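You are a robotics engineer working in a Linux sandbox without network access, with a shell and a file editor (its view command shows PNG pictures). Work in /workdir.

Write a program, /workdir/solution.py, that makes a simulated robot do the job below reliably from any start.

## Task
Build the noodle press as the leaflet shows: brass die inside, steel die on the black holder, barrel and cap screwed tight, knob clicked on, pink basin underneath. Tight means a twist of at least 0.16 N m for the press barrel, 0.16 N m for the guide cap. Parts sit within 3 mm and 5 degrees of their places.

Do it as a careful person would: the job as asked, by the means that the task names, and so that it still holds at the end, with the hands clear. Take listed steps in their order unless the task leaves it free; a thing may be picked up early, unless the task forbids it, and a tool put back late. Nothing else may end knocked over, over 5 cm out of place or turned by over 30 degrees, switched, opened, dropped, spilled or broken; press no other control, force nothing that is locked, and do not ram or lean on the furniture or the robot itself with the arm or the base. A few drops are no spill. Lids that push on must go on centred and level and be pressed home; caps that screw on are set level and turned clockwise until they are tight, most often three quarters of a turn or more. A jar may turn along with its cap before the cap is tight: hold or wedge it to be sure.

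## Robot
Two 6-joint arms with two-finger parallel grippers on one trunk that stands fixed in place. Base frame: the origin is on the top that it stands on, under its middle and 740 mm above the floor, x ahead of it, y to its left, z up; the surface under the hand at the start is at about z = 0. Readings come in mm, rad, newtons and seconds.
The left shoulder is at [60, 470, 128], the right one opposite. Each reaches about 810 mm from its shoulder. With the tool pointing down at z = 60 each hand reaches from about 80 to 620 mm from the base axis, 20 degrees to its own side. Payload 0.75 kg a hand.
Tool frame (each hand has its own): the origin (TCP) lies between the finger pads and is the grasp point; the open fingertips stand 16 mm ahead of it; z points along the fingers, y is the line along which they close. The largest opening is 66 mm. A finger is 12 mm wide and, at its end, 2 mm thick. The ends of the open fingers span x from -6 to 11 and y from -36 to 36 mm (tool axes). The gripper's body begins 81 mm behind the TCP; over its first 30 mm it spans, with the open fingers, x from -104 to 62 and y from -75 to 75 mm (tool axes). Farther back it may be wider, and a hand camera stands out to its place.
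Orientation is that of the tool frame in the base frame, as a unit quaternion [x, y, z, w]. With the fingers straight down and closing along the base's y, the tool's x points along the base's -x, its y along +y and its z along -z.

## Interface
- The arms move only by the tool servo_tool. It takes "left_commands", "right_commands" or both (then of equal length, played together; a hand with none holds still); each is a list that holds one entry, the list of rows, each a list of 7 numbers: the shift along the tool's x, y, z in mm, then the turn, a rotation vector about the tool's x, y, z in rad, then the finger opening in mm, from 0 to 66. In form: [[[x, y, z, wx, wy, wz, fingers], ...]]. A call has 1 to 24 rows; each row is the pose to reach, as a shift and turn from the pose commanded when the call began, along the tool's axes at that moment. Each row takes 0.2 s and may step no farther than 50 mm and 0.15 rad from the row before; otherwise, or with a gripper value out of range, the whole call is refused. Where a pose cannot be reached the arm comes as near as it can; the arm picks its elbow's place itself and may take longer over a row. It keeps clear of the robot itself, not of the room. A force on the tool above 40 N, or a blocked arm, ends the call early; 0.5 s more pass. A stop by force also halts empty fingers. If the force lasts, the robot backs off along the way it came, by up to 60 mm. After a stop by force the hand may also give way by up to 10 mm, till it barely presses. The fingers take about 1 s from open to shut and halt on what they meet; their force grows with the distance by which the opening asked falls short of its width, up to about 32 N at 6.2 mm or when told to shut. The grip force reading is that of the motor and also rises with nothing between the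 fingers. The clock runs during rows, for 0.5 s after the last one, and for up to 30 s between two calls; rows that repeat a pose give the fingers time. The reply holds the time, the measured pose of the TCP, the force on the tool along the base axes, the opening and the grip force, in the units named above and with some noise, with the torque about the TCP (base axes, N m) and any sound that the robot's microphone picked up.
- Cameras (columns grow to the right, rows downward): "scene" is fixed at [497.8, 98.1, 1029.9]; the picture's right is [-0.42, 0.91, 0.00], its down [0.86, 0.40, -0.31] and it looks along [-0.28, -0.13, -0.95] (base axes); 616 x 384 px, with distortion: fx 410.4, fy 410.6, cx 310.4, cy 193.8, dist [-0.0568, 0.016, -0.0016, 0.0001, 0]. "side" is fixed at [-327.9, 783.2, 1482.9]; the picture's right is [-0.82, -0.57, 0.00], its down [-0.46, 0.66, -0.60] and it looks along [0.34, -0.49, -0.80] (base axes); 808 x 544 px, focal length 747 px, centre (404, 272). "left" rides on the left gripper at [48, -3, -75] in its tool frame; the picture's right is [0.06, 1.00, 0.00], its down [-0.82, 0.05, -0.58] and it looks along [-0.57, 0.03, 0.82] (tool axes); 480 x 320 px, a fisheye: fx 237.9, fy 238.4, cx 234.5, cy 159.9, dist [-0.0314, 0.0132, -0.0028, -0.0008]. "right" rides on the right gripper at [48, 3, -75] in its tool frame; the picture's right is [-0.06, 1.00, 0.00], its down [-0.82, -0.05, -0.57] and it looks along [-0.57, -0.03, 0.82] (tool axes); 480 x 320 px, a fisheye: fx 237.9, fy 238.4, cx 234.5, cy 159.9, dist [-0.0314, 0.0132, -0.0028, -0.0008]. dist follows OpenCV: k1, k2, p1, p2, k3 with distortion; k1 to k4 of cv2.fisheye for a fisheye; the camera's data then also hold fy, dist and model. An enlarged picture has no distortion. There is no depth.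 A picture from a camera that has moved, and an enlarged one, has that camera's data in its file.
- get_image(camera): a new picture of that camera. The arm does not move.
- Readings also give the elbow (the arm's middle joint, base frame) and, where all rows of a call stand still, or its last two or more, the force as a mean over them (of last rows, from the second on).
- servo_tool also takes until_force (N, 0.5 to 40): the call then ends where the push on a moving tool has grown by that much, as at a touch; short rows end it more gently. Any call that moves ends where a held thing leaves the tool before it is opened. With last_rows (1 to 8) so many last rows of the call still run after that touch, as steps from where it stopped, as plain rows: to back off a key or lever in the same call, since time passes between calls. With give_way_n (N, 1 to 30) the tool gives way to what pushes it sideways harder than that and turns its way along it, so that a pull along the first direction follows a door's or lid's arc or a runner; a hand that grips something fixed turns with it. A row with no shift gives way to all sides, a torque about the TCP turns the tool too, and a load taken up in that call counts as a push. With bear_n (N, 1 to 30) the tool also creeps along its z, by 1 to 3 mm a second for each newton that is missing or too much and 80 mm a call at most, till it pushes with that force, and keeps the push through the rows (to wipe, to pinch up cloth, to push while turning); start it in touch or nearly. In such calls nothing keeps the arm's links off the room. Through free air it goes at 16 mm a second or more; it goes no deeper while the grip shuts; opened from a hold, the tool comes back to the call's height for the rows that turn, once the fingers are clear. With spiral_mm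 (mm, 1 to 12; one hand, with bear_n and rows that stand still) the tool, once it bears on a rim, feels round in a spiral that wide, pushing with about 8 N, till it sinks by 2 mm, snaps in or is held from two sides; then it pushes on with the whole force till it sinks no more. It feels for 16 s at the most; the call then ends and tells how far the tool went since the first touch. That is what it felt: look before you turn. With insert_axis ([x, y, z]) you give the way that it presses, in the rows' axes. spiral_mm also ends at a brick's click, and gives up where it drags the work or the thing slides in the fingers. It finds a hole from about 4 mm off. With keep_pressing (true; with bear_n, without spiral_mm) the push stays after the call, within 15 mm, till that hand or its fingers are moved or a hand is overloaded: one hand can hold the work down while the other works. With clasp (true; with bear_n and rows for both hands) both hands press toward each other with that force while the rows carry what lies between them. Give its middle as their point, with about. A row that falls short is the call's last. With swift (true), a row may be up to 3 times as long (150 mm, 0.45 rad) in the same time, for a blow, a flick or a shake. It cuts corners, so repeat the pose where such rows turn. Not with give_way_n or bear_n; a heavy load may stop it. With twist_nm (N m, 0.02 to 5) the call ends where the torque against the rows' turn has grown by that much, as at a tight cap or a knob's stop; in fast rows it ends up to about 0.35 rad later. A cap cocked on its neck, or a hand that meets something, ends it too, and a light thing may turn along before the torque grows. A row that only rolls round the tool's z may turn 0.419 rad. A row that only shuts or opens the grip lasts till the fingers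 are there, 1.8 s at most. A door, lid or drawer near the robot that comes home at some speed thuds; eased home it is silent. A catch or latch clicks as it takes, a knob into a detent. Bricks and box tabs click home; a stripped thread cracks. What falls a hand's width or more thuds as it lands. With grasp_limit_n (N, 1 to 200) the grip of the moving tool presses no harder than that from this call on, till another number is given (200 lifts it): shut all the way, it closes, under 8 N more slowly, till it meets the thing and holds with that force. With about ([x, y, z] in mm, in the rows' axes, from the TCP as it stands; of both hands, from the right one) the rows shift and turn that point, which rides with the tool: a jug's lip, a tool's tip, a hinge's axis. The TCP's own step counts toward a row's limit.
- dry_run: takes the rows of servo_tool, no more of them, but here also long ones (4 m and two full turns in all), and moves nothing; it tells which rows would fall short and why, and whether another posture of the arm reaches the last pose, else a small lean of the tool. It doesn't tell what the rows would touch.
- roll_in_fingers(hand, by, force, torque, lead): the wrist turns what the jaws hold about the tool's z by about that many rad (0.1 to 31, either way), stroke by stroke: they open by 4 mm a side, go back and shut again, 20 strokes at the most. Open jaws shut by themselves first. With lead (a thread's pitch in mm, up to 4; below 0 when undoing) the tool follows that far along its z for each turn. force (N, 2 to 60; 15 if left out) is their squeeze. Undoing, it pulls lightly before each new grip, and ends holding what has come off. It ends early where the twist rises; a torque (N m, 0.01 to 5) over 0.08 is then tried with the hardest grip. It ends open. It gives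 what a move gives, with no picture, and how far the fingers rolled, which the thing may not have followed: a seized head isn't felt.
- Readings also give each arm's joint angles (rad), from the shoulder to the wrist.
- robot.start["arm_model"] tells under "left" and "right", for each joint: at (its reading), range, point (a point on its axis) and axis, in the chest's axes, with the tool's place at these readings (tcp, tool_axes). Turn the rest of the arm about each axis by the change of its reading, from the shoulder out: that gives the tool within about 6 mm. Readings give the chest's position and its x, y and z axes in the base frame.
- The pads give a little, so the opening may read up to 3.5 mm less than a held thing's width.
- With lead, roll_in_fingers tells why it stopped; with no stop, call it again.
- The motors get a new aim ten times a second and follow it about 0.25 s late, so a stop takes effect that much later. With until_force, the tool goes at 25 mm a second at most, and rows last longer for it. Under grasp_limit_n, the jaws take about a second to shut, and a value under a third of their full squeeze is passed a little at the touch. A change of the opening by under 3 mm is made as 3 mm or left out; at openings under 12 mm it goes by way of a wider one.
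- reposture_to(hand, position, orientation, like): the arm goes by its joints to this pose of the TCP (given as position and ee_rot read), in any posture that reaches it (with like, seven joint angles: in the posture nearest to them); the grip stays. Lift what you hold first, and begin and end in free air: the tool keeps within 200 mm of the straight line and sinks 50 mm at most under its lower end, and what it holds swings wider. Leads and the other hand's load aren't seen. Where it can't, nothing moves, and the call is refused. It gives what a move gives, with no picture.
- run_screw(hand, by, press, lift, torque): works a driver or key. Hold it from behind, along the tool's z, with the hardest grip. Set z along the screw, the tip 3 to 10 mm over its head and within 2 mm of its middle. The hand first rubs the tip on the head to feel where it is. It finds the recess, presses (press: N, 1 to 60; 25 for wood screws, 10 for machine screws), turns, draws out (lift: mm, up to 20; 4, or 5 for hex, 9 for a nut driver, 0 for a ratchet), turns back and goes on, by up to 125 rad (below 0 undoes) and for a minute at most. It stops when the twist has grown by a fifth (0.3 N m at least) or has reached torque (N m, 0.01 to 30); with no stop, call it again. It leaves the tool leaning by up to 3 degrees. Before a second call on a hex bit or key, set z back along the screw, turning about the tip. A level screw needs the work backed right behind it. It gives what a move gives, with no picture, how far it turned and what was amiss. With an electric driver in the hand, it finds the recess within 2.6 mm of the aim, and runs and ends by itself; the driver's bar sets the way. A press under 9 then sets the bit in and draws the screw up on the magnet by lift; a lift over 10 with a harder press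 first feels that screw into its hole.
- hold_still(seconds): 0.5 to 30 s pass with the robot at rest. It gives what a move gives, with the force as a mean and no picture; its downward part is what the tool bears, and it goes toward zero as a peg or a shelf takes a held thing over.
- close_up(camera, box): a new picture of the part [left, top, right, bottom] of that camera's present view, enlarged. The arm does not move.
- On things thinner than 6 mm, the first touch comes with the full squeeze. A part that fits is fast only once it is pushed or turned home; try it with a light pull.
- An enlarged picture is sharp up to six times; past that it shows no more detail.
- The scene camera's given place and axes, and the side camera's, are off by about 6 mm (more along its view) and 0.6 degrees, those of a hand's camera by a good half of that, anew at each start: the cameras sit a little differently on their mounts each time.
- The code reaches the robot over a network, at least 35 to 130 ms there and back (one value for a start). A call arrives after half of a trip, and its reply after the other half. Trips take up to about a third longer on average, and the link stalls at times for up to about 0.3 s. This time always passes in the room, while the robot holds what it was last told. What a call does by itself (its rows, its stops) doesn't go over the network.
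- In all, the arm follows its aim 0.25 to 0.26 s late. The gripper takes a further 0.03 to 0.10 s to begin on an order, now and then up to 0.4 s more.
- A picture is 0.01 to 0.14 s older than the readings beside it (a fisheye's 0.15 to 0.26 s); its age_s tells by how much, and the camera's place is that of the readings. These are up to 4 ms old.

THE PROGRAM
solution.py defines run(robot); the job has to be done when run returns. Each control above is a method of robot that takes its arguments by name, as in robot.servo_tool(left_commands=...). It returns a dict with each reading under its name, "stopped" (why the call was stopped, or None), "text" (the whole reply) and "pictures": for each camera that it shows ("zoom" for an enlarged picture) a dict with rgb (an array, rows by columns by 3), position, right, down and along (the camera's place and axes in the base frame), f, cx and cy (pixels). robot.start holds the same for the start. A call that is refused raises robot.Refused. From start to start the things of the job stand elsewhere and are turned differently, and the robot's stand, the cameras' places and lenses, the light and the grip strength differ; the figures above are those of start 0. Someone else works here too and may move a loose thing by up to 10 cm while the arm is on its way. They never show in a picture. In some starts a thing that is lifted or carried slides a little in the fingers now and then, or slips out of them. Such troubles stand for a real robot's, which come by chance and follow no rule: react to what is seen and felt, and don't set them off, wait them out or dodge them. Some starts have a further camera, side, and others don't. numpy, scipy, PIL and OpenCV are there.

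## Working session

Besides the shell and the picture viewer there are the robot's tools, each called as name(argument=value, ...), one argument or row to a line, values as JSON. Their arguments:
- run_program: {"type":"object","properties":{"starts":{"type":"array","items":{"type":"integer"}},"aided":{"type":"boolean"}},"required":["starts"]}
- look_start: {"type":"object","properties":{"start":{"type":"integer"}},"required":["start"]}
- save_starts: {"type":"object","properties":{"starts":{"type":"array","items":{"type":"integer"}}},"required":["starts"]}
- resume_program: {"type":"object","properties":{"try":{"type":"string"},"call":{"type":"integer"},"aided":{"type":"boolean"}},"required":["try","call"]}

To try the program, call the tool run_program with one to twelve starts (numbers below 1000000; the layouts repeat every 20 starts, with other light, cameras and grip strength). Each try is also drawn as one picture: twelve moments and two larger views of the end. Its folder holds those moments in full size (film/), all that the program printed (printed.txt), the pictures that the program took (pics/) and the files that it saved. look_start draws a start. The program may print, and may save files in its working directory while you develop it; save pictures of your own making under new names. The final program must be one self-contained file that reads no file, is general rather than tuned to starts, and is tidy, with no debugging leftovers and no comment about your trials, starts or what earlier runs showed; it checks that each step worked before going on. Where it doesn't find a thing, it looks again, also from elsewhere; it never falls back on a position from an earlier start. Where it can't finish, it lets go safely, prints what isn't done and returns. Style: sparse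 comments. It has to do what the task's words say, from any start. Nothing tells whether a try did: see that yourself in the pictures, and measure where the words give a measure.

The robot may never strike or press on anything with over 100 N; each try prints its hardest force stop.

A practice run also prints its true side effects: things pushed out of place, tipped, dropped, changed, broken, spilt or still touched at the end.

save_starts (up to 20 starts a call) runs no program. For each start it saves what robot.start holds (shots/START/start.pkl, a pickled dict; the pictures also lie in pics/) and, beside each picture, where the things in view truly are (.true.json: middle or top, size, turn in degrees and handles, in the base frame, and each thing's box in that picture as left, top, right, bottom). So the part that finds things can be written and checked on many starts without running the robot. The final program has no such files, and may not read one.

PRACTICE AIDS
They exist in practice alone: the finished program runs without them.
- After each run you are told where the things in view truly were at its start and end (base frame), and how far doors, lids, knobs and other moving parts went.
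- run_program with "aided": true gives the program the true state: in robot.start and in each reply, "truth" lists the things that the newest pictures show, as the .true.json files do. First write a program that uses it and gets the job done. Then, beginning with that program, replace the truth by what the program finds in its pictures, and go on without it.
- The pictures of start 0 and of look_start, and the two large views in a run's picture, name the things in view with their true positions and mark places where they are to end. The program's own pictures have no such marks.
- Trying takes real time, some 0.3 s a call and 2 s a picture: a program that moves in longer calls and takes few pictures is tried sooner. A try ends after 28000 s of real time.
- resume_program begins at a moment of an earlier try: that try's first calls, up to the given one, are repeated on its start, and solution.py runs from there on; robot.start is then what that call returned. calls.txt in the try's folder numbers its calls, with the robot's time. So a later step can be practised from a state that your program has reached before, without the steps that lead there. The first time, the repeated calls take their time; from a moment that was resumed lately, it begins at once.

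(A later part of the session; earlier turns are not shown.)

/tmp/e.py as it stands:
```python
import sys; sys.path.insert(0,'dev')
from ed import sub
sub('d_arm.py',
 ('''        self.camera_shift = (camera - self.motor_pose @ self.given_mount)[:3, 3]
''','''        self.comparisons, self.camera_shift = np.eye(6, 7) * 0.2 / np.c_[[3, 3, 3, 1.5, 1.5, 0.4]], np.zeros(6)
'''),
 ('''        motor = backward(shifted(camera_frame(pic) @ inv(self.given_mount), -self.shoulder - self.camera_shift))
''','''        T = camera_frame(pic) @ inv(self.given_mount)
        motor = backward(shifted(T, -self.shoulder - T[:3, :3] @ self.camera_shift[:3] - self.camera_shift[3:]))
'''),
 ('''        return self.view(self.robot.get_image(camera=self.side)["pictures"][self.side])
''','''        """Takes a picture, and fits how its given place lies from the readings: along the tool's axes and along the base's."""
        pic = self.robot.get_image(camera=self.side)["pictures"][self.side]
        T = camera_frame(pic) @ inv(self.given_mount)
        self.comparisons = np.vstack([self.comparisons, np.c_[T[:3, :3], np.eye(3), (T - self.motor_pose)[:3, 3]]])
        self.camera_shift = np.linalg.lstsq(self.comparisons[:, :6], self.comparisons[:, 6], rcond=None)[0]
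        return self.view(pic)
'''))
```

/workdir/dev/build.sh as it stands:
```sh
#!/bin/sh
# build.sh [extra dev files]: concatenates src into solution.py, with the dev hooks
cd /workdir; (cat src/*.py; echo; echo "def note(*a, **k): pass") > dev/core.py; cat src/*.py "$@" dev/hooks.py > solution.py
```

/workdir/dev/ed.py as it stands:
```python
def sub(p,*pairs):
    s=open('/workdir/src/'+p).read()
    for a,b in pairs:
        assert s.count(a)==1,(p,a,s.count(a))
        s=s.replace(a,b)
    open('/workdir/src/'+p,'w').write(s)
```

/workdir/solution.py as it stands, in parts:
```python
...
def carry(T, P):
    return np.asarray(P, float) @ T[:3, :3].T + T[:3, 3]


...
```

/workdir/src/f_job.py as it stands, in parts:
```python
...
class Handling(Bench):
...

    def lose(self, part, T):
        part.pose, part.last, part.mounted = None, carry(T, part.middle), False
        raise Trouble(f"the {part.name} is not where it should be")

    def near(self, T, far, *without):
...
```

```bash
cd /workdir && cat src/e_bench.py
```

```text
# ---------------------------------------------------------------- the bench

def red_rings(view):
    P = table_grid((40, 560), (-260, 260), 84, 2)
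    x, y = np.mgrid[-46:47:2, -46:47:2]
    r = np.hypot(x, y)
    band = (r > 24) & (r < 36)
    kernel = (1.0 * band - (r < 20) - ((r > 39) & (r < 45) & (x < 20))) / band.sum()
    return [P[i] for i in peaks(cv2.filter2D(colour_share(view, P, "red"), -1, kernel), 0.25, 20, 3)]


def best_fit(fits):
    return max(fits, key=lambda seen: seen.share, default=Fit(ORIGIN, 0.0, None))


class Bench:
    """What stands where, and how that is found out."""

    def __init__(self, robot):
        self.arms = Arm(robot, "right"), Arm(robot, "left")
        self.cameras = [FixedCamera(robot, name) for name in ("scene", "side") if name in robot.start["pictures"]]
        self.basin = Basin()
        self.parts = self.basin, SteelDie(), BrassDie(), Barrel(), Plunger(), Cap(), Knob()
        self.model, self.stand = Stand(), None
        self.backdrop = Leaflet().solids(frame(400 * X), 2000)

    def other(self, arm):
        return self.arms[arm is self.arms[0]]

    def missing(self):
        return [part for part in self.parts if part.pose is None and all(arm.held is not part for arm in self.arms)]

    def undone(self):
        return [part for part in self.parts if not part.done]

    def strays(self):
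        """The parts that lie in the basin."""
        bowl = [] if self.basin.pose is None else self.basin.solids(self.basin.pose)
        return [part for part in self.parts[1:] if part.pose is not None and distance(bowl, carry(part.pose, part.anchor)) < 0]

    def shape(self, part):
        """A part's solids. The basin counts as full till something has been sought in vain."""
        hollow = part is self.basin and any(other.vain_searches for other in self.parts)
        return part.shell(part.pose) if hollow else part.solids(part.pose)

    def fixtures(self, *without):
        stand = [] if self.stand is None else self.model.solids(self.stand)
        mounted = [solid for part in self.parts if part.mounted and part not in without for solid in self.shape(part)]
        return [table, *robot_solids(), *self.backdrop, *stand, *mounted]

    def loose(self, *without):
        return [solid for part in self.parts if part.pose is not None and not part.mounted and part not in without
                for solid in self.shape(part)]

    def solids(self, arm):
        """All that an arm must keep clear of, with the room that missing parts may take."""
        unsure = [cylinder(ORIGIN, 2000, 0, 130) if part.last is None else
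                  cylinder(frame(part.last * [1, 1, 0]), 170, 0, max(part.height, 60))
                  for part in self.missing() if part.vain_searches < 2]
        return [*self.fixtures(), *self.loose(), *unsure, self.other(arm).solid()]

    def screens(self, view, *without):
        """What may hide a part in a view."""
        held = view.camera.held if view.tool is not None else None
        return [*self.fixtures(*without)[1:], *self.loose(*without),
                *(held.solids(view.tool @ view.camera.holding) if held and held not in without else [])]

    def park(self, *arms):
        for arm in arms or self.arms:
            if not arm.parked:
                arm.go(arm.park, self.solids(arm))

    # --- the stand

    def survey(self):
        for arm in self.arms:
            arm.follow(arm.paced([arm.joints, arm.raised(arm.joints, 70), arm.park]))
            arm.find_fingers(arm.look().pic)
        for view in self.overviews([np.array([x, 0, 50]) for x in (300, 200, 400)]):
            seen = self.see_stand(view)
            if seen.share > 0.6:
                break
        else:
            raise Trouble("the stand is not in sight")
        self.stand = frame(seen.pose[:3, 3] * [1, 1, 0])
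        self.backdrop = Leaflet().solids(shifted(self.stand, 215 * X), 2000)
        pics = [(arm, pic) for arm in self.arms for pic in self.calibrate(arm)]
        self.stand = shifted(self.stand, -np.mean([arm.errors[12:15] for arm in self.arms], 0) * [1, 1, 0])
        for arm in self.arms:
            arm.base_doubt = 3
            arm.refit(self.stand)
            note("errors", arm.side, arm.errors[:6] / DEG, arm.errors[12:18])
        note("stand", self.stand[:3, 3])
        for camera in self.cameras:
            seen = self.see_stand(camera.look())
            if seen.share > 0.6:
                camera.correction = self.stand @ inv(seen.pose)
        self.see_leaflet([arm.view(pic) for arm, pic in pics] + [camera.look() for camera in self.cameras])
        for arm in self.arms:
            arm.view(arm.look().pic)

    def see_stand(self, view):
        fits = []
        for place in red_rings(view):
            T = frame(place * [1, 1, 0])
            if view.tool is None:
                zoom = view.camera.zoom(view, carry(T, Stand.middle), 170)
                fits.append(fit([zoom], self.model, T, [10, 10, 6, 0.008, 0.008, 0.02], [10, 6, 4, 2.5]))
            else:
                fits.append(fit([view], self.model, T, [20, 20, 15, 0.06, 0.06, 0.06], [16, 12, 8, 5, 3, 2]))
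            note("see stand", fits[-1].share, fits[-1].pose[:3, 3], rotvec(fits[-1].pose) / DEG, show=(zoom if view.tool is None else view, self.model, fits[-1].pose, ()))
            if fits[-1].share > 0.7:
                break
        return best_fit(fits)

    def calibrate(self, arm):
        """Looks at the stand from postures that differ as much as may be."""
        self.park(self.other(arm))
        done, pics = [], []
        for far in (330, 290, 250, 220, 220, 220, 260, 300, 240):
            postures = arm.viewpoints(carry(self.stand, Stand.middle), far, self.solids(arm), sides=(-0.25, 0, 0.25) if done else (0,))
            postures = postures[np.abs(postures[:, 5]) < 1.6]
            if not len(postures) or len(arm.sightings) >= 6:
                continue
            apart = cdist(postures, done, w=[9, 4, 4, 2.25, 2.25, 0.5]).min(1) if done else -np.abs(postures[:, 5])
            done.append(postures[apart.argmax()])
            arm.go(done[-1], self.solids(arm))
            view = arm.look()
            if not arm.knows_fingers:
                arm.find_fingers(view.pic)
            seen = self.see_stand(view)
            if seen.share > 0.6:
                arm.calibrate(view, seen, self.stand)
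            pics.append(view.pic)
        self.park(arm)
        if len(arm.sightings) < 3:
            raise Trouble(f"the {arm.side} hand's camera doesn't make out the stand")
        return pics

    def see_leaflet(self, views):
        E = Leaflet().edges(None)
        poses = np.array([self.stand @ frame((x, y, 0), rot(yaw * DEG * Z))
                          for x in range(200, 310, 4) for y in range(-140, 170, 6) for yaw in range(-10, 11, 2)])
        inner, outer = (np.swapaxes(poses[:, :3, :3] @ (E[:, :3] + d * E[:, 6:9]).T, 1, 2) + poses[:, None, :3, 3] for d in (-4, 4))
        score = 0
        for view in views:
            a, b = view.project(inner), view.project(outer)
            matches = np.tanh(contrast(view.sample(a) - view.sample(b), E[:, 9:]) / 0.2)
            score += (matches * view.inside(a) * view.inside(b)).mean(1) / len(views)
        note("leaflet", score.max(), poses[score.argmax()][:3, 3], rotvec(poses[score.argmax()])[2] / DEG)
        if score.max() > 0.12:
            self.backdrop = Leaflet().solids(poses[score.argmax()], 220)

    def sight(self, arm):
        """Takes a picture and corrects the arm's pose by the stand in it."""
        views = [arm.look()]
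        others = [solid for part in self.parts if part.pose is not None and part not in self.model.fixed
                  for solid in part.solids(part.pose)]
        others += arm.held.solids(views[0].tool @ arm.holding) if arm.held else []
        if len(visible_edges(views[0], self.model, self.stand, others)) < 150:
            views.append(arm.zoom(views[0], carry(self.stand, NECK), 300))
        seen = fit(views, self.model, self.stand, [4, 4, 4, 0.012, 0.012, 0.012], [6, 4, 2.5, 1.5], others)
        note("sight", seen.share, carry(seen.pose, NECK) - carry(self.stand, NECK), rotvec(seen.pose) / DEG, len(views), show=(views[-1], self.model, seen.pose, others))
        if seen.share > 0.5:
            arm.calibrate(views[0], seen, self.stand)
        return arm.view(views[0].pic)

    # --- the parts

    def lookouts(self, place, far, leans=(-0.25, 0, 0.25)):
        """Brings each empty hand in turn to where its camera has a free view of a place."""
        for arm in sorted(self.arms, key=lambda arm: np.linalg.norm(arm.shoulder - place)):
            choices = (arm.viewpoints(place, far + more, self.solids(arm), leans) for more in (0, 40, 80) if not arm.held)
            postures = next((postures for postures in choices if len(postures)), None)
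            if postures is not None:
                screens = [*self.fixtures(), *self.loose()]
                P = place + np.array(circle_of(8, 22))
                P = P[distance(screens, P) > 2]
                covered = [hidden(screens, P, eye, 0).sum() for eye in (arm.pose_at(postures) @ arm.mount)[:, :3, 3]]
                self.park(self.other(arm))
                arm.opening = 66
                arm.go(postures[(np.abs(postures[:, 3:] - [0, 1.2, 0]).sum(1) + covered).argmin()], self.solids(arm))
                yield arm

    def overviews(self, places):
        """Pictures from the fixed cameras, then from a hand over each place."""
        for camera in self.cameras:
            self.park()
            yield camera.look()
        for place in places:
            for arm in self.lookouts(place, 290):
                yield arm.look()
                break

    def measure(self, part, view, T, spread, reach, axes=np.eye(3)):
        zoom, others = view.camera.zoom(view, carry(T, part.middle), part.size + reach), self.screens(view, part)
        seen = part.locate(zoom, T, spread, reach, others, axes)
        note("measure", part.name, seen.share, carry(seen.pose, part.middle) - carry(T, part.middle), swing(T[:3, 2], seen.pose[:3, 2]) / DEG, show=(zoom, part, seen.pose, others))
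        return seen

    def inspect(self, part, *arms):
        """Looks whether a part sits in its place: from where the given arms are, then from afar."""
        seat, fits = self.stand @ frame(part.seat), []
        guess, sure = (seat, 0.7) if part.pose is None else (part.pose, 0.55)
        part.last = carry(guess, part.middle)
        for arm in chain(arms, self.lookouts(carry(seat, part.middle), 150 + part.size, (0, 0.25, 0.5))):
            view = self.sight(arm)
            seen = self.measure(part, view, guess, [4, 4, 3, 0.04, 0.04, 0.04], 8)
            fits.append(seen if seen.share > 0.7 else best_fit([seen, self.cocked(part, view, seat).doubted(0.12)]))
            note("inspect", part.name, carry(inv(seat) @ fits[-1].pose, part.hold * Z) - part.hold * Z, tilt(fits[-1].pose) / DEG)
            if fits[-1].share > sure and part.sits(inv(seat) @ fits[-1].pose):
                part.pose, part.mounted = part.rested(fits[-1].pose), True
                return True
        part.pose, part.mounted = best_fit(fits).pose if best_fit(fits).share > sure else None, False
        return False

    def look_over(self):
        """Looks whether the parts that stay loose still sit: with the hands away, or else from near."""
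        for part in self.parts[1::-1]:
            if part.done:
                self.park()
                seat = self.stand @ frame(part.seat)
                for camera in self.cameras:
                    seen = self.measure(part, camera.look(), seat, [4, 4, 0.3, 0.004, 0.004, 0.01], 8)
                    sits = part.sits(inv(seat) @ seen.pose)
                    if seen.share > (0.6 if sits else 0.9):
                        part.pose, part.mounted = seen.pose, sits
                        break
                else:
                    self.inspect(part)

    def cocked(self, part, view, seat):
        """The best fit for a part that leans on its seat."""
        middle, others = carry(seat, part.middle), self.screens(view, part)
        zoom = view.camera.zoom(view, middle, part.size + 20)
        guesses = [turned(seat, 0.35 * way, middle) for way in circle_of(6, 1)]
        seen = best_fit([part.locate(zoom, T, [8, 8, 6, 0.15, 0.15, 0.15], 12, others) for T in guesses])
        note("cocked", part.name, seen.share, carry(seen.pose, part.middle) - middle, tilt(seen.pose) / DEG, show=(zoom, part, seen.pose, others))
        return seen

    def find(self, *views):
        """Finds the missing parts, in the given views if it can."""
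        sweep = [np.array([x, y, 0]) for x, y in ((130, -170), (330, -250), (130, 170), (330, 250), (500, -300), (500, 300), (120, 0),
                                                  (0, -230), (0, 230), (300, -450), (300, 450), (300, 0))]
        for part in self.missing():
            if part.last is not None and np.linalg.norm((part.last - carry(self.stand, part.seat))[:2]) < 40:
                last, views = part.last, ()
                self.inspect(part)
                part.last = last
        places = [part.last * [1, 1, 0] for part in self.missing() if part.last is not None] + sweep
        leads = {part: [] for part in sorted(self.missing(), key=lambda part: -part.height * part.radius)}
        for camera in self.cameras:
            camera.now = None
        for view in chain(views, self.overviews(places)) if leads else ():
            for part in leads:
                leads[part] += self.spot(view, part) if part.pose is None else []
            if view.tool is None:
                view.camera.before, view.camera.now = view.camera.before or view, view
            if view.camera not in self.cameras[:-1]:
                for part in leads:
                    self.follow_up(part, leads[part])
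                    leads[part] = []
            if not self.missing():
                return
        for part in self.missing():
            part.vain_searches += 1
        if self.missing():
            raise Trouble("not found: " + ", ".join(part.name for part in self.missing()))

    def spot(self, view, part):
        """Likely fits for a part in a view. It is taken on one that is plain to see; from near, if it was lost."""
        others, fits, before = self.screens(view, part), [], view.camera.before if part.last is not None else None
        for place in blobs(view, before, part.colour, *part.patch):
            if part.vain_searches:
                ray = np.linspace(place + 120 * unit(view.eye - place), place, 60)
                place = next((P for P in ray if distance(others, P - part.patch[0] * Z) < 0), place)
            on_arm = before and hidden([arm.solid() for arm in self.arms], place[None], view.eye, -15)[0]
            if distance(others, place) > 3 and not on_arm and best_fit(fits).share < 0.7:
                fits.append(self.recognise(view, part, place, part.tilts, 0.015 if view.tool is None else 0.04))
        if best_fit(fits).share > (0.7 if part.last is None else 0.8 if view.tool is not None else 1):
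            self.accept(part, best_fit(fits).pose)
        return [seen for seen in fits if seen.share > (0.2 if before else 0.33 if view.tool is None else 0.42)]

    def follow_up(self, part, leads):
        """Examines the three likeliest places till the part is found."""
        def doubt(seen):
            return (0 if part.last is None else np.linalg.norm(seen.pose[:3, 3] - part.last) / 2000) - seen.share

        tried = []
        for seen in sorted(leads, key=doubt):
            place = carry(seen.pose, part.anchor)
            taken = distance(self.loose(part), place) < 0 or any(np.linalg.norm(place - other) < 25 for other in tried)
            if part.pose is None and len(tried) < 3 and not taken:
                self.examine(part, seen)
                tried.append(place)

    def examine(self, part, lead):
        """Looks from near by how a part lies; one that was lost may lean on something."""
        odd = [degrees for degrees in range(20, 180, 23) if min(abs(degrees - np.array(part.tilts))) > 12]
        tilts, wobble = (part.tilts, 0.04) if part.last is None else ((*part.tilts, *odd), 0.12)
        fits, place = [lead.doubted(0.12)], carry(lead.pose, part.anchor)
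        for arm in self.lookouts(place, 170 + part.size, (0.25, 0.5)):
            fits.append(self.recognise(arm.look(), part, place, tilts, wobble, lead.pose))
            if fits[-1].share > 0.75:
                break
        if best_fit(fits).share > 0.55:
            self.accept(part, best_fit(fits).pose)

    def accept(self, part, T):
        part.pose = self.grounded(part, T)
        part.first = part.pose if part.first is None else part.first

    def suspicion(self, part, T):
        """How far to doubt that a lost part lies at a pose: the fixed cameras should show something new there."""
        if part.first is None or gap(T @ frame(part.middle), part.first @ frame(part.middle))[0] < 20:
            return 0
        P = carry(T, part.balls()[None, :, :3])
        changes = [change(camera.now, camera.before, P).mean() for camera in self.cameras
                   if camera.now and part.exposed(camera.now, T, self.screens(camera.now, part)) - dark(camera.before, P).mean() > 0.6]
        note("changes", part.name, np.array(changes))
        return 0.15 if not changes else 0.3 if max(changes) < 0.3 else 0

    def guesses(self, view, part, place, degrees, others):
        """The likeliest pose at a tilt, and for a lying part the likeliest that points the other way."""
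        poses = [part.resting(place, degrees, yaw) for yaw in np.arange(0, 360 if degrees % 180 else 1, min(15, 750 / part.height)) * DEG]
        poses = [shifted(T, (place - carry(T, part.anchor)) * [1, 1, 0] + self.floor(part, place) * Z) for T in poses]
        height = poses[0][2, 3]
        poses = [T for T, _ in sorted((slide(view, Outline(part), T, others, 22) for T in poses), key=lambda result: -result[1])]
        for T in [poses[0], *[T for T in poses if T[:3, 2] @ poses[0][:3, 2] < -0.5][:1]]:
            sight = carry(T, part.middle) - view.eye
            yield shifted(T, sight * (height - T[2, 3]) / sight[2])

    def recognise(self, view, part, place, tilts, wobble, *hints):
        """The best fit for a part near a place, at any of some tilts or near a hinted pose."""
        fits, others = [], self.screens(view, part)
        view = view.camera.zoom(view, place, part.size + 30 + np.linalg.norm(part.middle - part.anchor))
        hinted = ((min(tilts, key=lambda degrees: abs(degrees * DEG - tilt(T))), slide(view, Outline(part), T, others, 22)[0])
                  for T in hints)
        for degrees, T in chain(hinted, ((degrees, T) for degrees in tilts for T in self.guesses(view, part, place, degrees, others))):
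            T, share, information = part.locate(view, T, [6, 6, 1.5 if view.tool is None else 5, wobble, wobble, 0.15], 0, others)
            fits_in = distance(others, carry(T, part.balls()[:, :3])).min() > -6 and distance(others, carry(T, part.anchor)) > -2
            share *= min(1, part.exposed(view, T, others) / 0.85) ** 2 * fits_in
            share -= self.suspicion(part, T) if view.tool is not None and share > 0.4 else 0
            unusual = (0.1 if part.last is None else 0.02) * (degrees != tilts[0]) + 0.03 * (degrees not in part.tilts)
            fits.append(Fit(T, share - unusual, information))
            note("recognise", part.name, degrees, share, carry(T, part.middle), show=(view, part, T, others))
            if share > 0.9 and not hints:
                break
        return best_fit(fits)

    def floor(self, part, place):
        """The height of what lies under a place: the table or the plate; anything, for a part not found there."""
        solids = [*self.fixtures(part), *self.loose(part)] if part.vain_searches else [table, self.model.solids(self.stand)[0]]
        heights = np.arange(0, max(place[2], 5))
        return heights[distance(solids, place * [1, 1, 0] + heights[:, None] * Z) < 0.1].max()

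    def grounded(self, part, T):
        """The pose, lowered onto what is under it if it is near that."""
        floor = self.floor(part, carry(T, part.middle))
        return shifted(T, (floor - part.lowest(T)) * Z) if abs(part.lowest(T) - floor) < 7 else T
```

```bash
cd /workdir && python /tmp/e.py && cat > /tmp/e2.py <<'EOF'
import sys; sys.path.insert(0,'dev')
from ed import sub
sub('f_job.py',
 ('''    def lose(self, part, T):
        part.pose, part.last, part.mounted = None, carry(T, part.middle), False
''','''    def lose(self, part, T):
        part.vain_searches = max(part.vain_searches, int(part.last is not None))
        part.pose, part.last, part.mounted = None, carry(T, part.middle), False
'''))
EOF
python /tmp/e2.py && sh dev/build.sh && grep -n "comparisons\|camera_shift" solution.py && sed -n 275,308p src/f_job.py
```

```text
861:        self.comparisons, self.camera_shift = np.eye(6, 7) * 0.2 / np.c_[[3, 3, 3, 1.5, 1.5, 0.4]], np.zeros(6)
934:        motor = backward(shifted(T, -self.shoulder - T[:3, :3] @ self.camera_shift[:3] - self.camera_shift[3:]))
945:        self.comparisons = np.vstack([self.comparisons, np.c_[T[:3, :3], np.eye(3), (T - self.motor_pose)[:3, 3]]])
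946:        self.camera_shift = np.linalg.lstsq(self.comparisons[:, :6], self.comparisons[:, 6], rcond=None)[0]
                choices += ranked((cost - min(room[-1], 40) / 40, arm, tool, push) for cost, arm, tool in self.rakes(part, push))
        if not choices:
            return False
        _, arm, tool, push = ranked(choices)[0]
        note("RAKE", part.name, arm.side, push, carry(tool, TIP), 180 - tilt(tool) / DEG)
        self.park(self.other(arm))
        arm.opening = 0
        arm.go(arm.joints_for(shifted(tool, 70 * Z)), self.solids(arm))
        arm.settle(shifted(tool, 20 * Z), TIP, 1.5, 4, 4)
        arm.move(tool, 6)
        part.last, part.pose = carry(part.pose, part.middle) + push, None
        arm.move(shifted(tool, push), 4)
        arm.move(shifted(tool, push - 8 * unit(push) + 70 * Z))
        arm.grip(66)
        self.find(arm.look())
        return True

    def clear(self, crowded, parts):
        """Moves one of some parts well away from a pose."""
        return any(self.shift(part, [T for T in self.rests(part) if gap(T, crowded)[0] > 230]) for part in parts)

    def make_way(self, part, holds):
        """Moves a part, or else what hinders it, a step toward being taken with one of some holds."""
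        rests, good = self.rests(part), [hold for hold in holds if hold[0] < holds[0][0] + 1.3]
        handy = (T for T in rests if self.best_hold(part, T, good))
        righter = [T for T in rests if tilt(T) < tilt(part.pose) - 0.5]
        turning = ranked(hold for T in righter[:2] for hold in self.grips(part, T))
        halfway = (T for T in rests if self.best_hold(part, T, turning))
        crowded = part.pose if holds else self.stand @ frame(part.seat)
        seated = [other for other in self.parts[:2] if other.mounted and gap(other.pose, crowded)[0] < 170]
        return (self.shift(part, chain(handy, righter, halfway)) or self.clear(crowded, self.near(crowded, 220))
                or self.rake(part, 55) or self.rake(part, 110) or self.clear(crowded, seated))

    def fetch(self, part):
```

```bash
cd /workdir && cat dev/m9.py; cat dev/lg.sh; cat dev/final.sh; ls runs | tail -15
```

```text
from util import *
rows=[]
for f in sorted(glob.glob(sys.argv[1])):
    log=pickle.load(open(f,'rb'))
    for side in ('right','left'):
        A,y,last=[],[],None
        for name,kw,r in log:
            if isinstance(r,str): continue
            if side+'_position' in r: last=frame(r[side+'_position'],Rotation.from_quat(r[side+'_ee_rot']).as_matrix())
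            if name in('get_image','start') and side in r['pictures']:
                A.append(np.c_[last[:3,:3],np.eye(3)]); y.append(camera_frame(r['pictures'][side])[:3,3]-last[:3,3])
        A,y=np.vstack(A),np.concatenate(y); x=np.linalg.lstsq(A,y,rcond=None)[0]
        rows.append((f.split('/')[1],side,x[:3]-[48,2.9 if side=='right' else -2.9,-74.6],x[3:],round(np.std(A@x-y),2),len(y)//3))
a=np.array([r[2] for r in rows]); print(len(rows),a.mean(0),a.std(0),np.array([r[3] for r in rows]).std(0))
for r in sorted(rows,key=lambda r:-np.linalg.norm(r[2]))[:14]: print(*r)
#!/bin/sh
# lg.sh RUN from to : filtered log between call numbers
grep -v -E "recognise|see stand|fingers (left|right)|errors|None stops so far${4:+|$4}" /workdir/runs/$1/log.txt | awk -v a=${2:-0} -v b=${3:-99999} '$1>=a && $1<=b' | sed -e 's/the commanded pose is now the measured one//g; s/(the readings are from after the stop)//' | cut -c1-${W:-170}
#!/bin/sh
# final.sh: src without the dev lines -> solution.py
cd /workdir; cat src/*.py | grep -v -E '^\s*note\(' > solution.py; python -m pyflakes solution.py 2>/dev/null; python -c "import ast;ast.parse(open('solution.py').read())"; grep -n -E "note\(|truth|DEV|NAMES" solution.py; wc -l solution.py
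067_start423
068_start424
068_start426
069_start425
069_start427
069_start428
069_start429
069_start430
069_start431
069_start432
069_start433
069_start435
069_start436
069_start438
069_start441
```

run_program(
  starts=[438,435,450,451,452,453],
  aided=true,
)

```text
start 438: the program ran to its end; ended at 763 s after 597 calls; force stops 0; side effects: none; picture: runs/070_start438/film.png
truly, at the start (base frame, mm): noodle basin middle [44.0, 263.0, 24.0], turned 27.0 degrees; fine die middle [114.0, -103.0, 8.0], turned -86.0 degrees; coarse die middle [27.0, -122.0, 8.0], turned -170.0 degrees; press plunger middle [275.0, -178.0, 63.0], turned 42.0 degrees; press barrel middle [256.0, 228.0, 27.0], turned 105.0 degrees; guide cap middle [228.0, -371.0, 11.0], turned -125.0 degrees; wooden knob middle [50.0, -252.0, 18.0], turned 44.0 degrees; leaflet middle [432.0, 110.0, 133.0], turned -90.0 degrees
truly, at the end (base frame, mm): noodle basin middle [168.0, 60.0, 28.0], turned 82.0 degrees; fine die middle [167.0, 59.0, 96.0], turned -59.0 degrees; coarse die middle [202.0, -47.0, 21.0], turned 126.0 degrees; press plunger middle [167.0, 61.0, 166.0], turned 108.0 degrees; press barrel middle [167.0, 60.0, 128.0], turned 49.0 degrees; guide cap middle [167.0, 60.0, 168.0], turned 73.0 degrees; wooden knob middle [167.0, 61.0, 230.0], turned 15.0 degrees; leaflet middle [432.0, 110.0, 133.0], turned -90.0 degrees
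404 Setback: the cap slipped out of the fingers
The press is built.

start 435: the program ran to its end; ended at 722 s after 549 calls; force stops 0; side effects: none; picture: runs/070_start435/film.png
truly, at the start (base frame, mm): noodle basin middle [239.0, 304.0, 24.0], turned -121.0 degrees; fine die middle [399.0, -220.0, 8.0], turned 36.0 degrees; coarse die middle [440.0, -311.0, 8.0], turned -56.0 degrees; press plunger middle [224.0, -173.0, 63.0], turned -15.0 degrees; press barrel middle [401.0, 301.0, 27.0], turned -20.0 degrees; guide cap middle [493.0, -215.0, 11.0], turned -6.0 degrees; wooden knob middle [186.0, -275.0, 18.0], turned -128.0 degrees; leaflet middle [613.0, 111.0, 133.0], turned -84.0 degrees
truly, at the end (base frame, mm): noodle basin middle [368.0, 9.0, 28.0], turned -138.0 degrees; fine die middle [367.0, 9.0, 96.0], turned 50.0 degrees; coarse die middle [403.0, -98.0, 21.0], turned 10.0 degrees; press plunger middle [367.0, 9.0, 166.0], turned -42.0 degrees; press barrel middle [367.0, 10.0, 128.0], turned 39.0 degrees; guide cap middle [367.0, 10.0, 168.0], turned -47.0 degrees; wooden knob middle [367.0, 9.0, 230.0], turned 101.0 degrees
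The press is built.

start 450: the program ran to its end; ended at 743 s after 560 calls; force stops 0; side effects: none; picture: runs/070_start450/film.png
truly, at the start (base frame, mm): noodle basin middle [103.0, 213.0, 24.0], turned -13.0 degrees; fine die middle [254.0, -162.0, 8.0], turned -7.0 degrees; coarse die middle [362.0, -215.0, 8.0], turned -155.0 degrees; press plunger middle [329.0, -297.0, 63.0], turned 49.0 degrees; press barrel middle [302.0, 331.0, 27.0], turned -160.0 degrees; guide cap middle [173.0, -222.0, 11.0], turned 142.0 degrees; wooden knob middle [227.0, -350.0, 18.0], turned 125.0 degrees; leaflet middle [481.0, 60.0, 133.0], turned -90.0 degrees
truly, at the end (base frame, mm): noodle basin middle [217.0, 59.0, 28.0], turned 5.0 degrees; fine die middle [217.0, 61.0, 96.0], turned 71.0 degrees; coarse die middle [252.0, -48.0, 21.0], turned -160.0 degrees; press plunger middle [218.0, 60.0, 166.0], turned 126.0 degrees; press barrel middle [217.0, 60.0, 128.0], turned -16.0 degrees; guide cap middle [217.0, 60.0, 168.0], turned 141.0 degrees; wooden knob middle [218.0, 60.0, 230.0], turned -85.0 degrees
141 Setback: the steel die slipped out of the fingers
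152 Setback: the steel die is not where it should be
The press is built.

start 451: the program ran to its end; ended at 774 s after 579 calls; force stops 0; side effects: none; picture: runs/070_start451/film.png
truly, at the start (base frame, mm): noodle basin middle [125.0, 164.0, 24.0], turned -48.0 degrees; fine die middle [251.0, -144.0, 8.0], turned -72.0 degrees; coarse die middle [77.0, -129.0, 8.0], turned 152.0 degrees; press plunger middle [199.0, -238.0, 63.0], turned 178.0 degrees; press barrel middle [396.0, 190.0, 27.0], turned -49.0 degrees; guide cap middle [492.0, -213.0, 11.0], turned 20.0 degrees; wooden knob middle [287.0, -279.0, 18.0], turned 0.0 degrees; leaflet middle [578.0, 59.0, 133.0], turned -91.0 degrees
truly, at the end (base frame, mm): noodle basin middle [318.0, 60.0, 28.0], turned -11.0 degrees; fine die middle [317.0, 60.0, 96.0], turned -61.0 degrees; coarse die middle [352.0, -48.0, 21.0], turned 69.0 degrees; press plunger middle [318.0, 59.0, 166.0], turned -171.0 degrees; press barrel middle [317.0, 60.0, 128.0], turned 161.0 degrees; guide cap middle [317.0, 60.0, 168.0], turned -4.0 degrees; wooden knob middle [318.0, 59.0, 230.0], turned -80.0 degrees
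235 Setback: the barrel is not where it should be
The press is built.

start 452: the program ran to its end; ended at 870 s after 641 calls; force stops 0; side effects: none; picture: runs/070_start452/film.png
truly, at the start (base frame, mm): noodle basin middle [153.0, 157.0, 24.0], turned -6.0 degrees; fine die middle [236.0, -210.0, 8.0], turned -85.0 degrees; coarse die middle [229.0, -345.0, 8.0], turned 179.0 degrees; press plunger middle [383.0, -193.0, 63.0], turned -115.0 degrees; press barrel middle [378.0, 204.0, 27.0], turned 43.0 degrees; guide cap middle [402.0, -370.0, 11.0], turned 2.0 degrees; wooden knob middle [166.0, -208.0, 18.0], turned -165.0 degrees; leaflet middle [565.0, 8.0, 133.0], turned -91.0 degrees
truly, at the end (base frame, mm): noodle basin middle [317.0, 9.0, 28.0], turned 15.0 degrees; fine die middle [317.0, 10.0, 96.0], turned -10.0 degrees; coarse die middle [353.0, -98.0, 21.0], turned -114.0 degrees; press plunger middle [317.0, 11.0, 166.0], turned -109.0 degrees; press barrel middle [317.0, 10.0, 128.0], turned 15.0 degrees; guide cap middle [317.0, 10.0, 168.0], turned 74.0 degrees; wooden knob middle [317.0, 11.0, 230.0], turned 156.0 degrees
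137 Setback: the steel die is not where it should be
175 Setback: the steel die slipped out of the fingers
416 Setback: the plunger slid in the fingers
The press is built.

start 453: the program ran to its end; ended at 705 s after 541 calls; force stops 0; side effects: none; picture: runs/070_start453/film.png
truly, at the start (base frame, mm): noodle basin middle [207.0, 296.0, 24.0], turned 96.0 degrees; fine die middle [206.0, -297.0, 8.0], turned -12.0 degrees; coarse die middle [255.0, -146.0, 8.0], turned -9.0 degrees; press plunger middle [336.0, -145.0, 63.0], turned -116.0 degrees; press barrel middle [377.0, 286.0, 27.0], turned -173.0 degrees; guide cap middle [485.0, -289.0, 11.0], turned 138.0 degrees; wooden knob middle [310.0, -262.0, 18.0], turned 44.0 degrees; leaflet middle [568.0, 41.0, 133.0], turned -94.0 degrees
truly, at the end (base frame, mm): noodle basin middle [316.0, 59.0, 28.0], turned 92.0 degrees; fine die middle [317.0, 61.0, 96.0], turned 10.0 degrees; coarse die middle [352.0, -48.0, 21.0], turned 50.0 degrees; press plunger middle [318.0, 60.0, 166.0], turned -115.0 degrees; press barrel middle [317.0, 60.0, 128.0], turned 40.0 degrees; guide cap middle [317.0, 60.0, 168.0], turned 55.0 degrees; wooden knob middle [318.0, 60.0, 230.0], turned -35.0 degrees
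The press is built.
```

```bash
cd /workdir && sh dev/final.sh && awk 'length>140' solution.py && cp solution.py solution_clean3.py
```

```text
2132 solution.py
```

run_program(
  starts=[460,461,462,463,464,465,466,467,468,469,474,475],
)

```text
start 460: the program ran to its end; ended at 693 s after 545 calls; force stops 0; side effects: none; picture: runs/071_start460/film.png
truly, at the start (base frame, mm): noodle basin middle [194.0, 246.0, 24.0], turned -32.0 degrees; fine die middle [108.0, -89.0, 8.0], turned -36.0 degrees; coarse die middle [309.0, -384.0, 8.0], turned 93.0 degrees; press plunger middle [37.0, -164.0, 63.0], turned 88.0 degrees; press barrel middle [363.0, 224.0, 27.0], turned 172.0 degrees; guide cap middle [256.0, -160.0, 11.0], turned 75.0 degrees; wooden knob middle [528.0, -245.0, 18.0], turned 95.0 degrees; leaflet middle [561.0, 34.0, 133.0], turned -95.0 degrees
truly, at the end (base frame, mm): noodle basin middle [317.0, 61.0, 28.0], turned -35.0 degrees; fine die middle [317.0, 61.0, 96.0], turned -101.0 degrees; coarse die middle [353.0, -48.0, 21.0], turned 160.0 degrees; press plunger middle [318.0, 60.0, 166.0], turned 7.0 degrees; press barrel middle [317.0, 60.0, 128.0], turned 42.0 degrees; guide cap middle [317.0, 60.0, 168.0], turned -34.0 degrees; wooden knob middle [318.0, 60.0, 230.0], turned 93.0 degrees
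The press is built.

start 461: the program ran to its end; ended at 766 s after 616 calls; force stops 0; side effects: none; picture: runs/071_start461/film.png
truly, at the start (base frame, mm): noodle basin middle [68.0, 272.0, 24.0], turned -120.0 degrees; fine die middle [98.0, -94.0, 8.0], turned 2.0 degrees; coarse die middle [17.0, -91.0, 8.0], turned 76.0 degrees; press plunger middle [0.0, -189.0, 63.0], turned -154.0 degrees; press barrel middle [255.0, 270.0, 27.0], turned -169.0 degrees; guide cap middle [349.0, -258.0, 11.0], turned -105.0 degrees; wooden knob middle [227.0, -138.0, 18.0], turned 18.0 degrees; leaflet middle [431.0, 60.0, 133.0], turned -90.0 degrees
truly, at the end (base frame, mm): noodle basin middle [167.0, 62.0, 28.0], turned -75.0 degrees; coarse die middle [203.0, -47.0, 21.0], turned 60.0 degrees; press plunger middle [168.0, 61.0, 166.0], turned -163.0 degrees; press barrel middle [167.0, 60.0, 128.0], turned 40.0 degrees; guide cap middle [167.0, 60.0, 168.0], turned -121.0 degrees; wooden knob middle [168.0, 61.0, 230.0], turned 28.0 degrees
The press is built.

start 462: the program ran to its end; ended at 680 s after 538 calls; force stops 0; side effects: none; picture: runs/071_start462/film.png
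truly, at the start (base frame, mm): noodle basin middle [166.0, 277.0, 24.0], turned 54.0 degrees; fine die middle [237.0, -256.0, 8.0], turned -46.0 degrees; coarse die middle [195.0, -329.0, 8.0], turned 96.0 degrees; press plunger middle [395.0, -408.0, 63.0], turned -138.0 degrees; press barrel middle [355.0, 160.0, 27.0], turned -172.0 degrees; guide cap middle [361.0, -208.0, 11.0], turned -104.0 degrees; wooden knob middle [186.0, -160.0, 18.0], turned 131.0 degrees; leaflet middle [531.0, 10.0, 133.0], turned -90.0 degrees
truly, at the end (base frame, mm): noodle basin middle [267.0, 10.0, 28.0], turned 67.0 degrees; fine die middle [267.0, 10.0, 96.0], turned 31.0 degrees; coarse die middle [303.0, -97.0, 21.0], turned 160.0 degrees; press plunger middle [268.0, 11.0, 166.0], turned -37.0 degrees; press barrel middle [267.0, 10.0, 128.0], turned 26.0 degrees; guide cap middle [267.0, 10.0, 168.0], turned 107.0 degrees; wooden knob middle [268.0, 11.0, 230.0], turned 120.0 degrees
The press is built.

start 463: the program ran to its end; ended at 765 s after 567 calls; force stops 0; side effects: none; picture: runs/071_start463/film.png
truly, at the start (base frame, mm): noodle basin middle [257.0, 274.0, 24.0], turned -112.0 degrees; fine die middle [447.0, -363.0, 8.0], turned -8.0 degrees; coarse die middle [202.0, -220.0, 8.0], turned 125.0 degrees; press plunger middle [529.0, -301.0, 63.0], turned -102.0 degrees; press barrel middle [532.0, 310.0, 27.0], turned 44.0 degrees; guide cap middle [451.0, -181.0, 11.0], turned -101.0 degrees; wooden knob middle [286.0, -318.0, 18.0], turned -149.0 degrees; leaflet middle [613.0, 20.0, 133.0], turned -89.0 degrees
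truly, at the end (base frame, mm): noodle basin middle [368.0, 9.0, 28.0], turned -125.0 degrees; coarse die middle [402.0, -98.0, 21.0], turned 129.0 degrees; press plunger middle [368.0, 11.0, 166.0], turned -62.0 degrees; press barrel middle [367.0, 10.0, 128.0], turned -57.0 degrees; guide cap middle [367.0, 10.0, 168.0], turned -101.0 degrees; wooden knob middle [368.0, 11.0, 230.0], turned -170.0 degrees
Setback: the barrel is not where it should be
The press is built.

start 464: the program ran to its end; ended at 832 s after 605 calls; force stops 0; side effects: none; picture: runs/071_start464/film.png
truly, at the start (base frame, mm): noodle basin middle [314.0, 367.0, 24.0], turned 6.0 degrees; fine die middle [516.0, -264.0, 8.0], turned 95.0 degrees; coarse die middle [365.0, -159.0, 8.0], turned -118.0 degrees; press plunger middle [212.0, -371.0, 63.0], turned 83.0 degrees; press barrel middle [205.0, 166.0, 27.0], turned -1.0 degrees; guide cap middle [368.0, -259.0, 11.0], turned -41.0 degrees; wooden knob middle [146.0, -261.0, 18.0], turned -63.0 degrees; leaflet middle [573.0, -4.0, 133.0], turned -93.0 degrees
truly, at the end (base frame, mm): noodle basin middle [317.0, 10.0, 28.0], turned -9.0 degrees; coarse die middle [352.0, -98.0, 21.0], turned -80.0 degrees; press plunger middle [318.0, 10.0, 166.0], turned 11.0 degrees; press barrel middle [317.0, 10.0, 128.0], turned 40.0 degrees; guide cap middle [317.0, 10.0, 168.0], turned 177.0 degrees; wooden knob middle [318.0, 10.0, 230.0], turned -133.0 degrees
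Setback: the basin is not where it should be
The press is built.

start 465: the program ran to its end; ended at 737 s after 542 calls; force stops 0; side effects: none; picture: runs/071_start465/film.png
truly, at the start (base frame, mm): noodle basin middle [1.0, 266.0, 24.0], turned -147.0 degrees; fine die middle [173.0, -392.0, 8.0], turned -178.0 degrees; coarse die middle [107.0, -188.0, 8.0], turned 178.0 degrees; press plunger middle [350.0, -274.0, 63.0], turned -6.0 degrees; press barrel middle [300.0, 342.0, 27.0], turned 145.0 degrees; guide cap middle [217.0, -282.0, 11.0], turned 105.0 degrees; wooden knob middle [126.0, -314.0, 18.0], turned -72.0 degrees; leaflet middle [479.0, 91.0, 133.0], turned -90.0 degrees
truly, at the end (base frame, mm): noodle basin middle [217.0, 11.0, 28.0], turned -78.0 degrees; fine die middle [218.0, 10.0, 96.0], turned 140.0 degrees; coarse die middle [252.0, -97.0, 21.0], turned 118.0 degrees; press plunger middle [217.0, 11.0, 166.0], turned 92.0 degrees; press barrel middle [217.0, 10.0, 128.0], turned 35.0 degrees; guide cap middle [217.0, 10.0, 168.0], turned -171.0 degrees; wooden knob middle [217.0, 11.0, 230.0], turned -120.0 degrees
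Setback: the brass die slipped out of the fingers
The press is built.

start 466: the program ran to its end; ended at 857 s after 630 calls; force stops 0; side effects: none; picture: runs/071_start466/film.png
truly, at the start (base frame, mm): noodle basin middle [226.0, 213.0, 24.0], turned 59.0 degrees; fine die middle [570.0, -356.0, 8.0], turned -123.0 degrees; coarse die middle [419.0, -193.0, 8.0], turned 26.0 degrees; press plunger middle [105.0, -122.0, 63.0], turned 72.0 degrees; press barrel middle [424.0, 185.0, 27.0], turned 96.0 degrees; guide cap middle [370.0, -308.0, 11.0], turned 167.0 degrees; wooden knob middle [379.0, -432.0, 18.0], turned -27.0 degrees; leaflet middle [610.0, -42.0, 133.0], turned -87.0 degrees
truly, at the end (base frame, mm): noodle basin middle [368.0, 10.0, 28.0], turned 66.0 degrees; fine die middle [368.0, 10.0, 96.0], turned 59.0 degrees; coarse die middle [402.0, -98.0, 21.0], turned 80.0 degrees; press plunger middle [367.0, 10.0, 166.0], turned -16.0 degrees; press barrel middle [367.0, 10.0, 128.0], turned 26.0 degrees; guide cap middle [367.0, 10.0, 168.0], turned -20.0 degrees; wooden knob middle [367.0, 10.0, 230.0], turned 64.0 degrees
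Setback: the brass die slipped out of the fingers
The press is built.

start 467: the program ran to its end; ended at 693 s after 552 calls; force stops 0; side effects: none; picture: runs/071_start467/film.png
truly, at the start (base frame, mm): noodle basin middle [124.0, 254.0, 24.0], turned -155.0 degrees; fine die middle [266.0, -282.0, 8.0], turned -153.0 degrees; coarse die middle [281.0, -207.0, 8.0], turned -124.0 degrees; press plunger middle [244.0, -424.0, 63.0], turned 75.0 degrees; press barrel middle [297.0, 237.0, 27.0], turned 83.0 degrees; guide cap middle [-27.0, -192.0, 11.0], turned -117.0 degrees; wooden knob middle [458.0, -292.0, 18.0], turned 67.0 degrees; leaflet middle [483.0, 33.0, 133.0], turned -91.0 degrees
truly, at the end (base frame, mm): noodle basin middle [216.0, 10.0, 28.0], turned -129.0 degrees; coarse die middle [253.0, -97.0, 21.0], turned -50.0 degrees; press plunger middle [218.0, 11.0, 166.0], turned 135.0 degrees; press barrel middle [217.0, 10.0, 128.0], turned 10.0 degrees; guide cap middle [217.0, 10.0, 168.0], turned -164.0 degrees; wooden knob middle [218.0, 11.0, 230.0], turned -177.0 degrees
Setback: the steel die is not where it should be
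The press is built.

start 468: the program ran to its end; ended at 699 s after 556 calls; force stops 0; side effects: none; picture: runs/071_start468/film.png
truly, at the start (base frame, mm): noodle basin middle [174.0, 69.0, 24.0], turned 169.0 degrees; fine die middle [236.0, -198.0, 8.0], turned 80.0 degrees; coarse die middle [402.0, -275.0, 8.0], turned -23.0 degrees; press plunger middle [511.0, -259.0, 63.0], turned -11.0 degrees; press barrel middle [387.0, 205.0, 27.0], turned 139.0 degrees; guide cap middle [389.0, -184.0, 11.0], turned 20.0 degrees; wooden knob middle [620.0, -215.0, 18.0], turned 138.0 degrees; leaflet middle [625.0, 109.0, 133.0], turned -88.0 degrees
truly, at the end (base frame, mm): noodle basin middle [367.0, 8.0, 28.0], turned -164.0 degrees; coarse die middle [402.0, -98.0, 21.0], turned 31.0 degrees; press plunger middle [368.0, 10.0, 166.0], turned 29.0 degrees; press barrel middle [367.0, 10.0, 128.0], turned 52.0 degrees; guide cap middle [367.0, 10.0, 168.0], turned 69.0 degrees; wooden knob middle [368.0, 10.0, 230.0], turned 179.0 degrees
The press is built.

start 469: the program ran to its end; ended at 796 s after 595 calls; force stops 0; side effects: none; picture: runs/071_start469/film.png
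truly, at the start (base frame, mm): noodle basin middle [205.0, 264.0, 24.0], turned -132.0 degrees; fine die middle [314.0, -407.0, 8.0], turned 92.0 degrees; coarse die middle [290.0, -319.0, 8.0], turned 160.0 degrees; press plunger middle [356.0, -263.0, 63.0], turned 83.0 degrees; press barrel middle [390.0, 123.0, 27.0], turned -86.0 degrees; guide cap middle [406.0, -388.0, 11.0], turned -45.0 degrees; wooden knob middle [14.0, -226.0, 18.0], turned -167.0 degrees; leaflet middle [584.0, 1.0, 133.0], turned -90.0 degrees
truly, at the end (base frame, mm): noodle basin middle [317.0, -39.0, 28.0], turned -138.0 degrees; fine die middle [318.0, -40.0, 96.0], turned 155.0 degrees; coarse die middle [353.0, -147.0, 21.0], turned -100.0 degrees; press plunger middle [317.0, -41.0, 166.0], turned 90.0 degrees; press barrel middle [317.0, -40.0, 128.0], turned 60.0 degrees; guide cap middle [317.0, -40.0, 168.0], turned -21.0 degrees; wooden knob middle [317.0, -41.0, 230.0], turned 93.0 degrees
Setback: the brass die slipped out of the fingers
Setback: the barrel slipped out of the fingers
Setback: the plunger slid in the fingers
Setback: the cap slipped out of the fingers
The press is built.

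start 474: the program ran to its end; ended at 699 s after 513 calls; force stops 0; side effects: none; picture: runs/071_start474/film.png
truly, at the start (base frame, mm): noodle basin middle [227.0, 203.0, 24.0], turned 167.0 degrees; fine die middle [169.0, -135.0, 8.0], turned -157.0 degrees; coarse die middle [242.0, -331.0, 8.0], turned -80.0 degrees; press plunger middle [73.0, -218.0, 63.0], turned -85.0 degrees; press barrel middle [350.0, 347.0, 27.0], turned -22.0 degrees; guide cap middle [327.0, -220.0, 11.0], turned 21.0 degrees; wooden knob middle [355.0, -352.0, 18.0], turned 176.0 degrees; leaflet middle [561.0, 1.0, 133.0], turned -87.0 degrees
truly, at the end (base frame, mm): noodle basin middle [317.0, 60.0, 28.0], turned 170.0 degrees; fine die middle [318.0, 61.0, 96.0], turned 161.0 degrees; coarse die middle [353.0, -47.0, 21.0], turned -29.0 degrees; press plunger middle [318.0, 60.0, 166.0], turned -130.0 degrees; press barrel middle [317.0, 60.0, 128.0], turned 37.0 degrees; guide cap middle [317.0, 60.0, 168.0], turned -109.0 degrees; wooden knob middle [318.0, 60.0, 230.0], turned 14.0 degrees
The press is built.

start 475: the program ran to its end; ended at 763 s after 598 calls; force stops 0; side effects: none; picture: runs/071_start475/film.png
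truly, at the start (base frame, mm): noodle basin middle [239.0, 304.0, 24.0], turned -121.0 degrees; fine die middle [399.0, -220.0, 8.0], turned 36.0 degrees; coarse die middle [440.0, -311.0, 8.0], turned -56.0 degrees; press plunger middle [224.0, -173.0, 63.0], turned -15.0 degrees; press barrel middle [401.0, 301.0, 27.0], turned -20.0 degrees; guide cap middle [493.0, -215.0, 11.0], turned -6.0 degrees; wooden knob middle [186.0, -275.0, 18.0], turned -128.0 degrees; leaflet middle [613.0, 111.0, 133.0], turned -84.0 degrees
truly, at the end (base frame, mm): noodle basin middle [368.0, 11.0, 28.0], turned -138.0 degrees; coarse die middle [403.0, -98.0, 21.0], turned 10.0 degrees; press plunger middle [367.0, 10.0, 166.0], turned -45.0 degrees; press barrel middle [367.0, 10.0, 128.0], turned 40.0 degrees; guide cap middle [367.0, 10.0, 168.0], turned -62.0 degrees; wooden knob middle [367.0, 10.0, 230.0], turned -177.0 degrees
The press is built.
```

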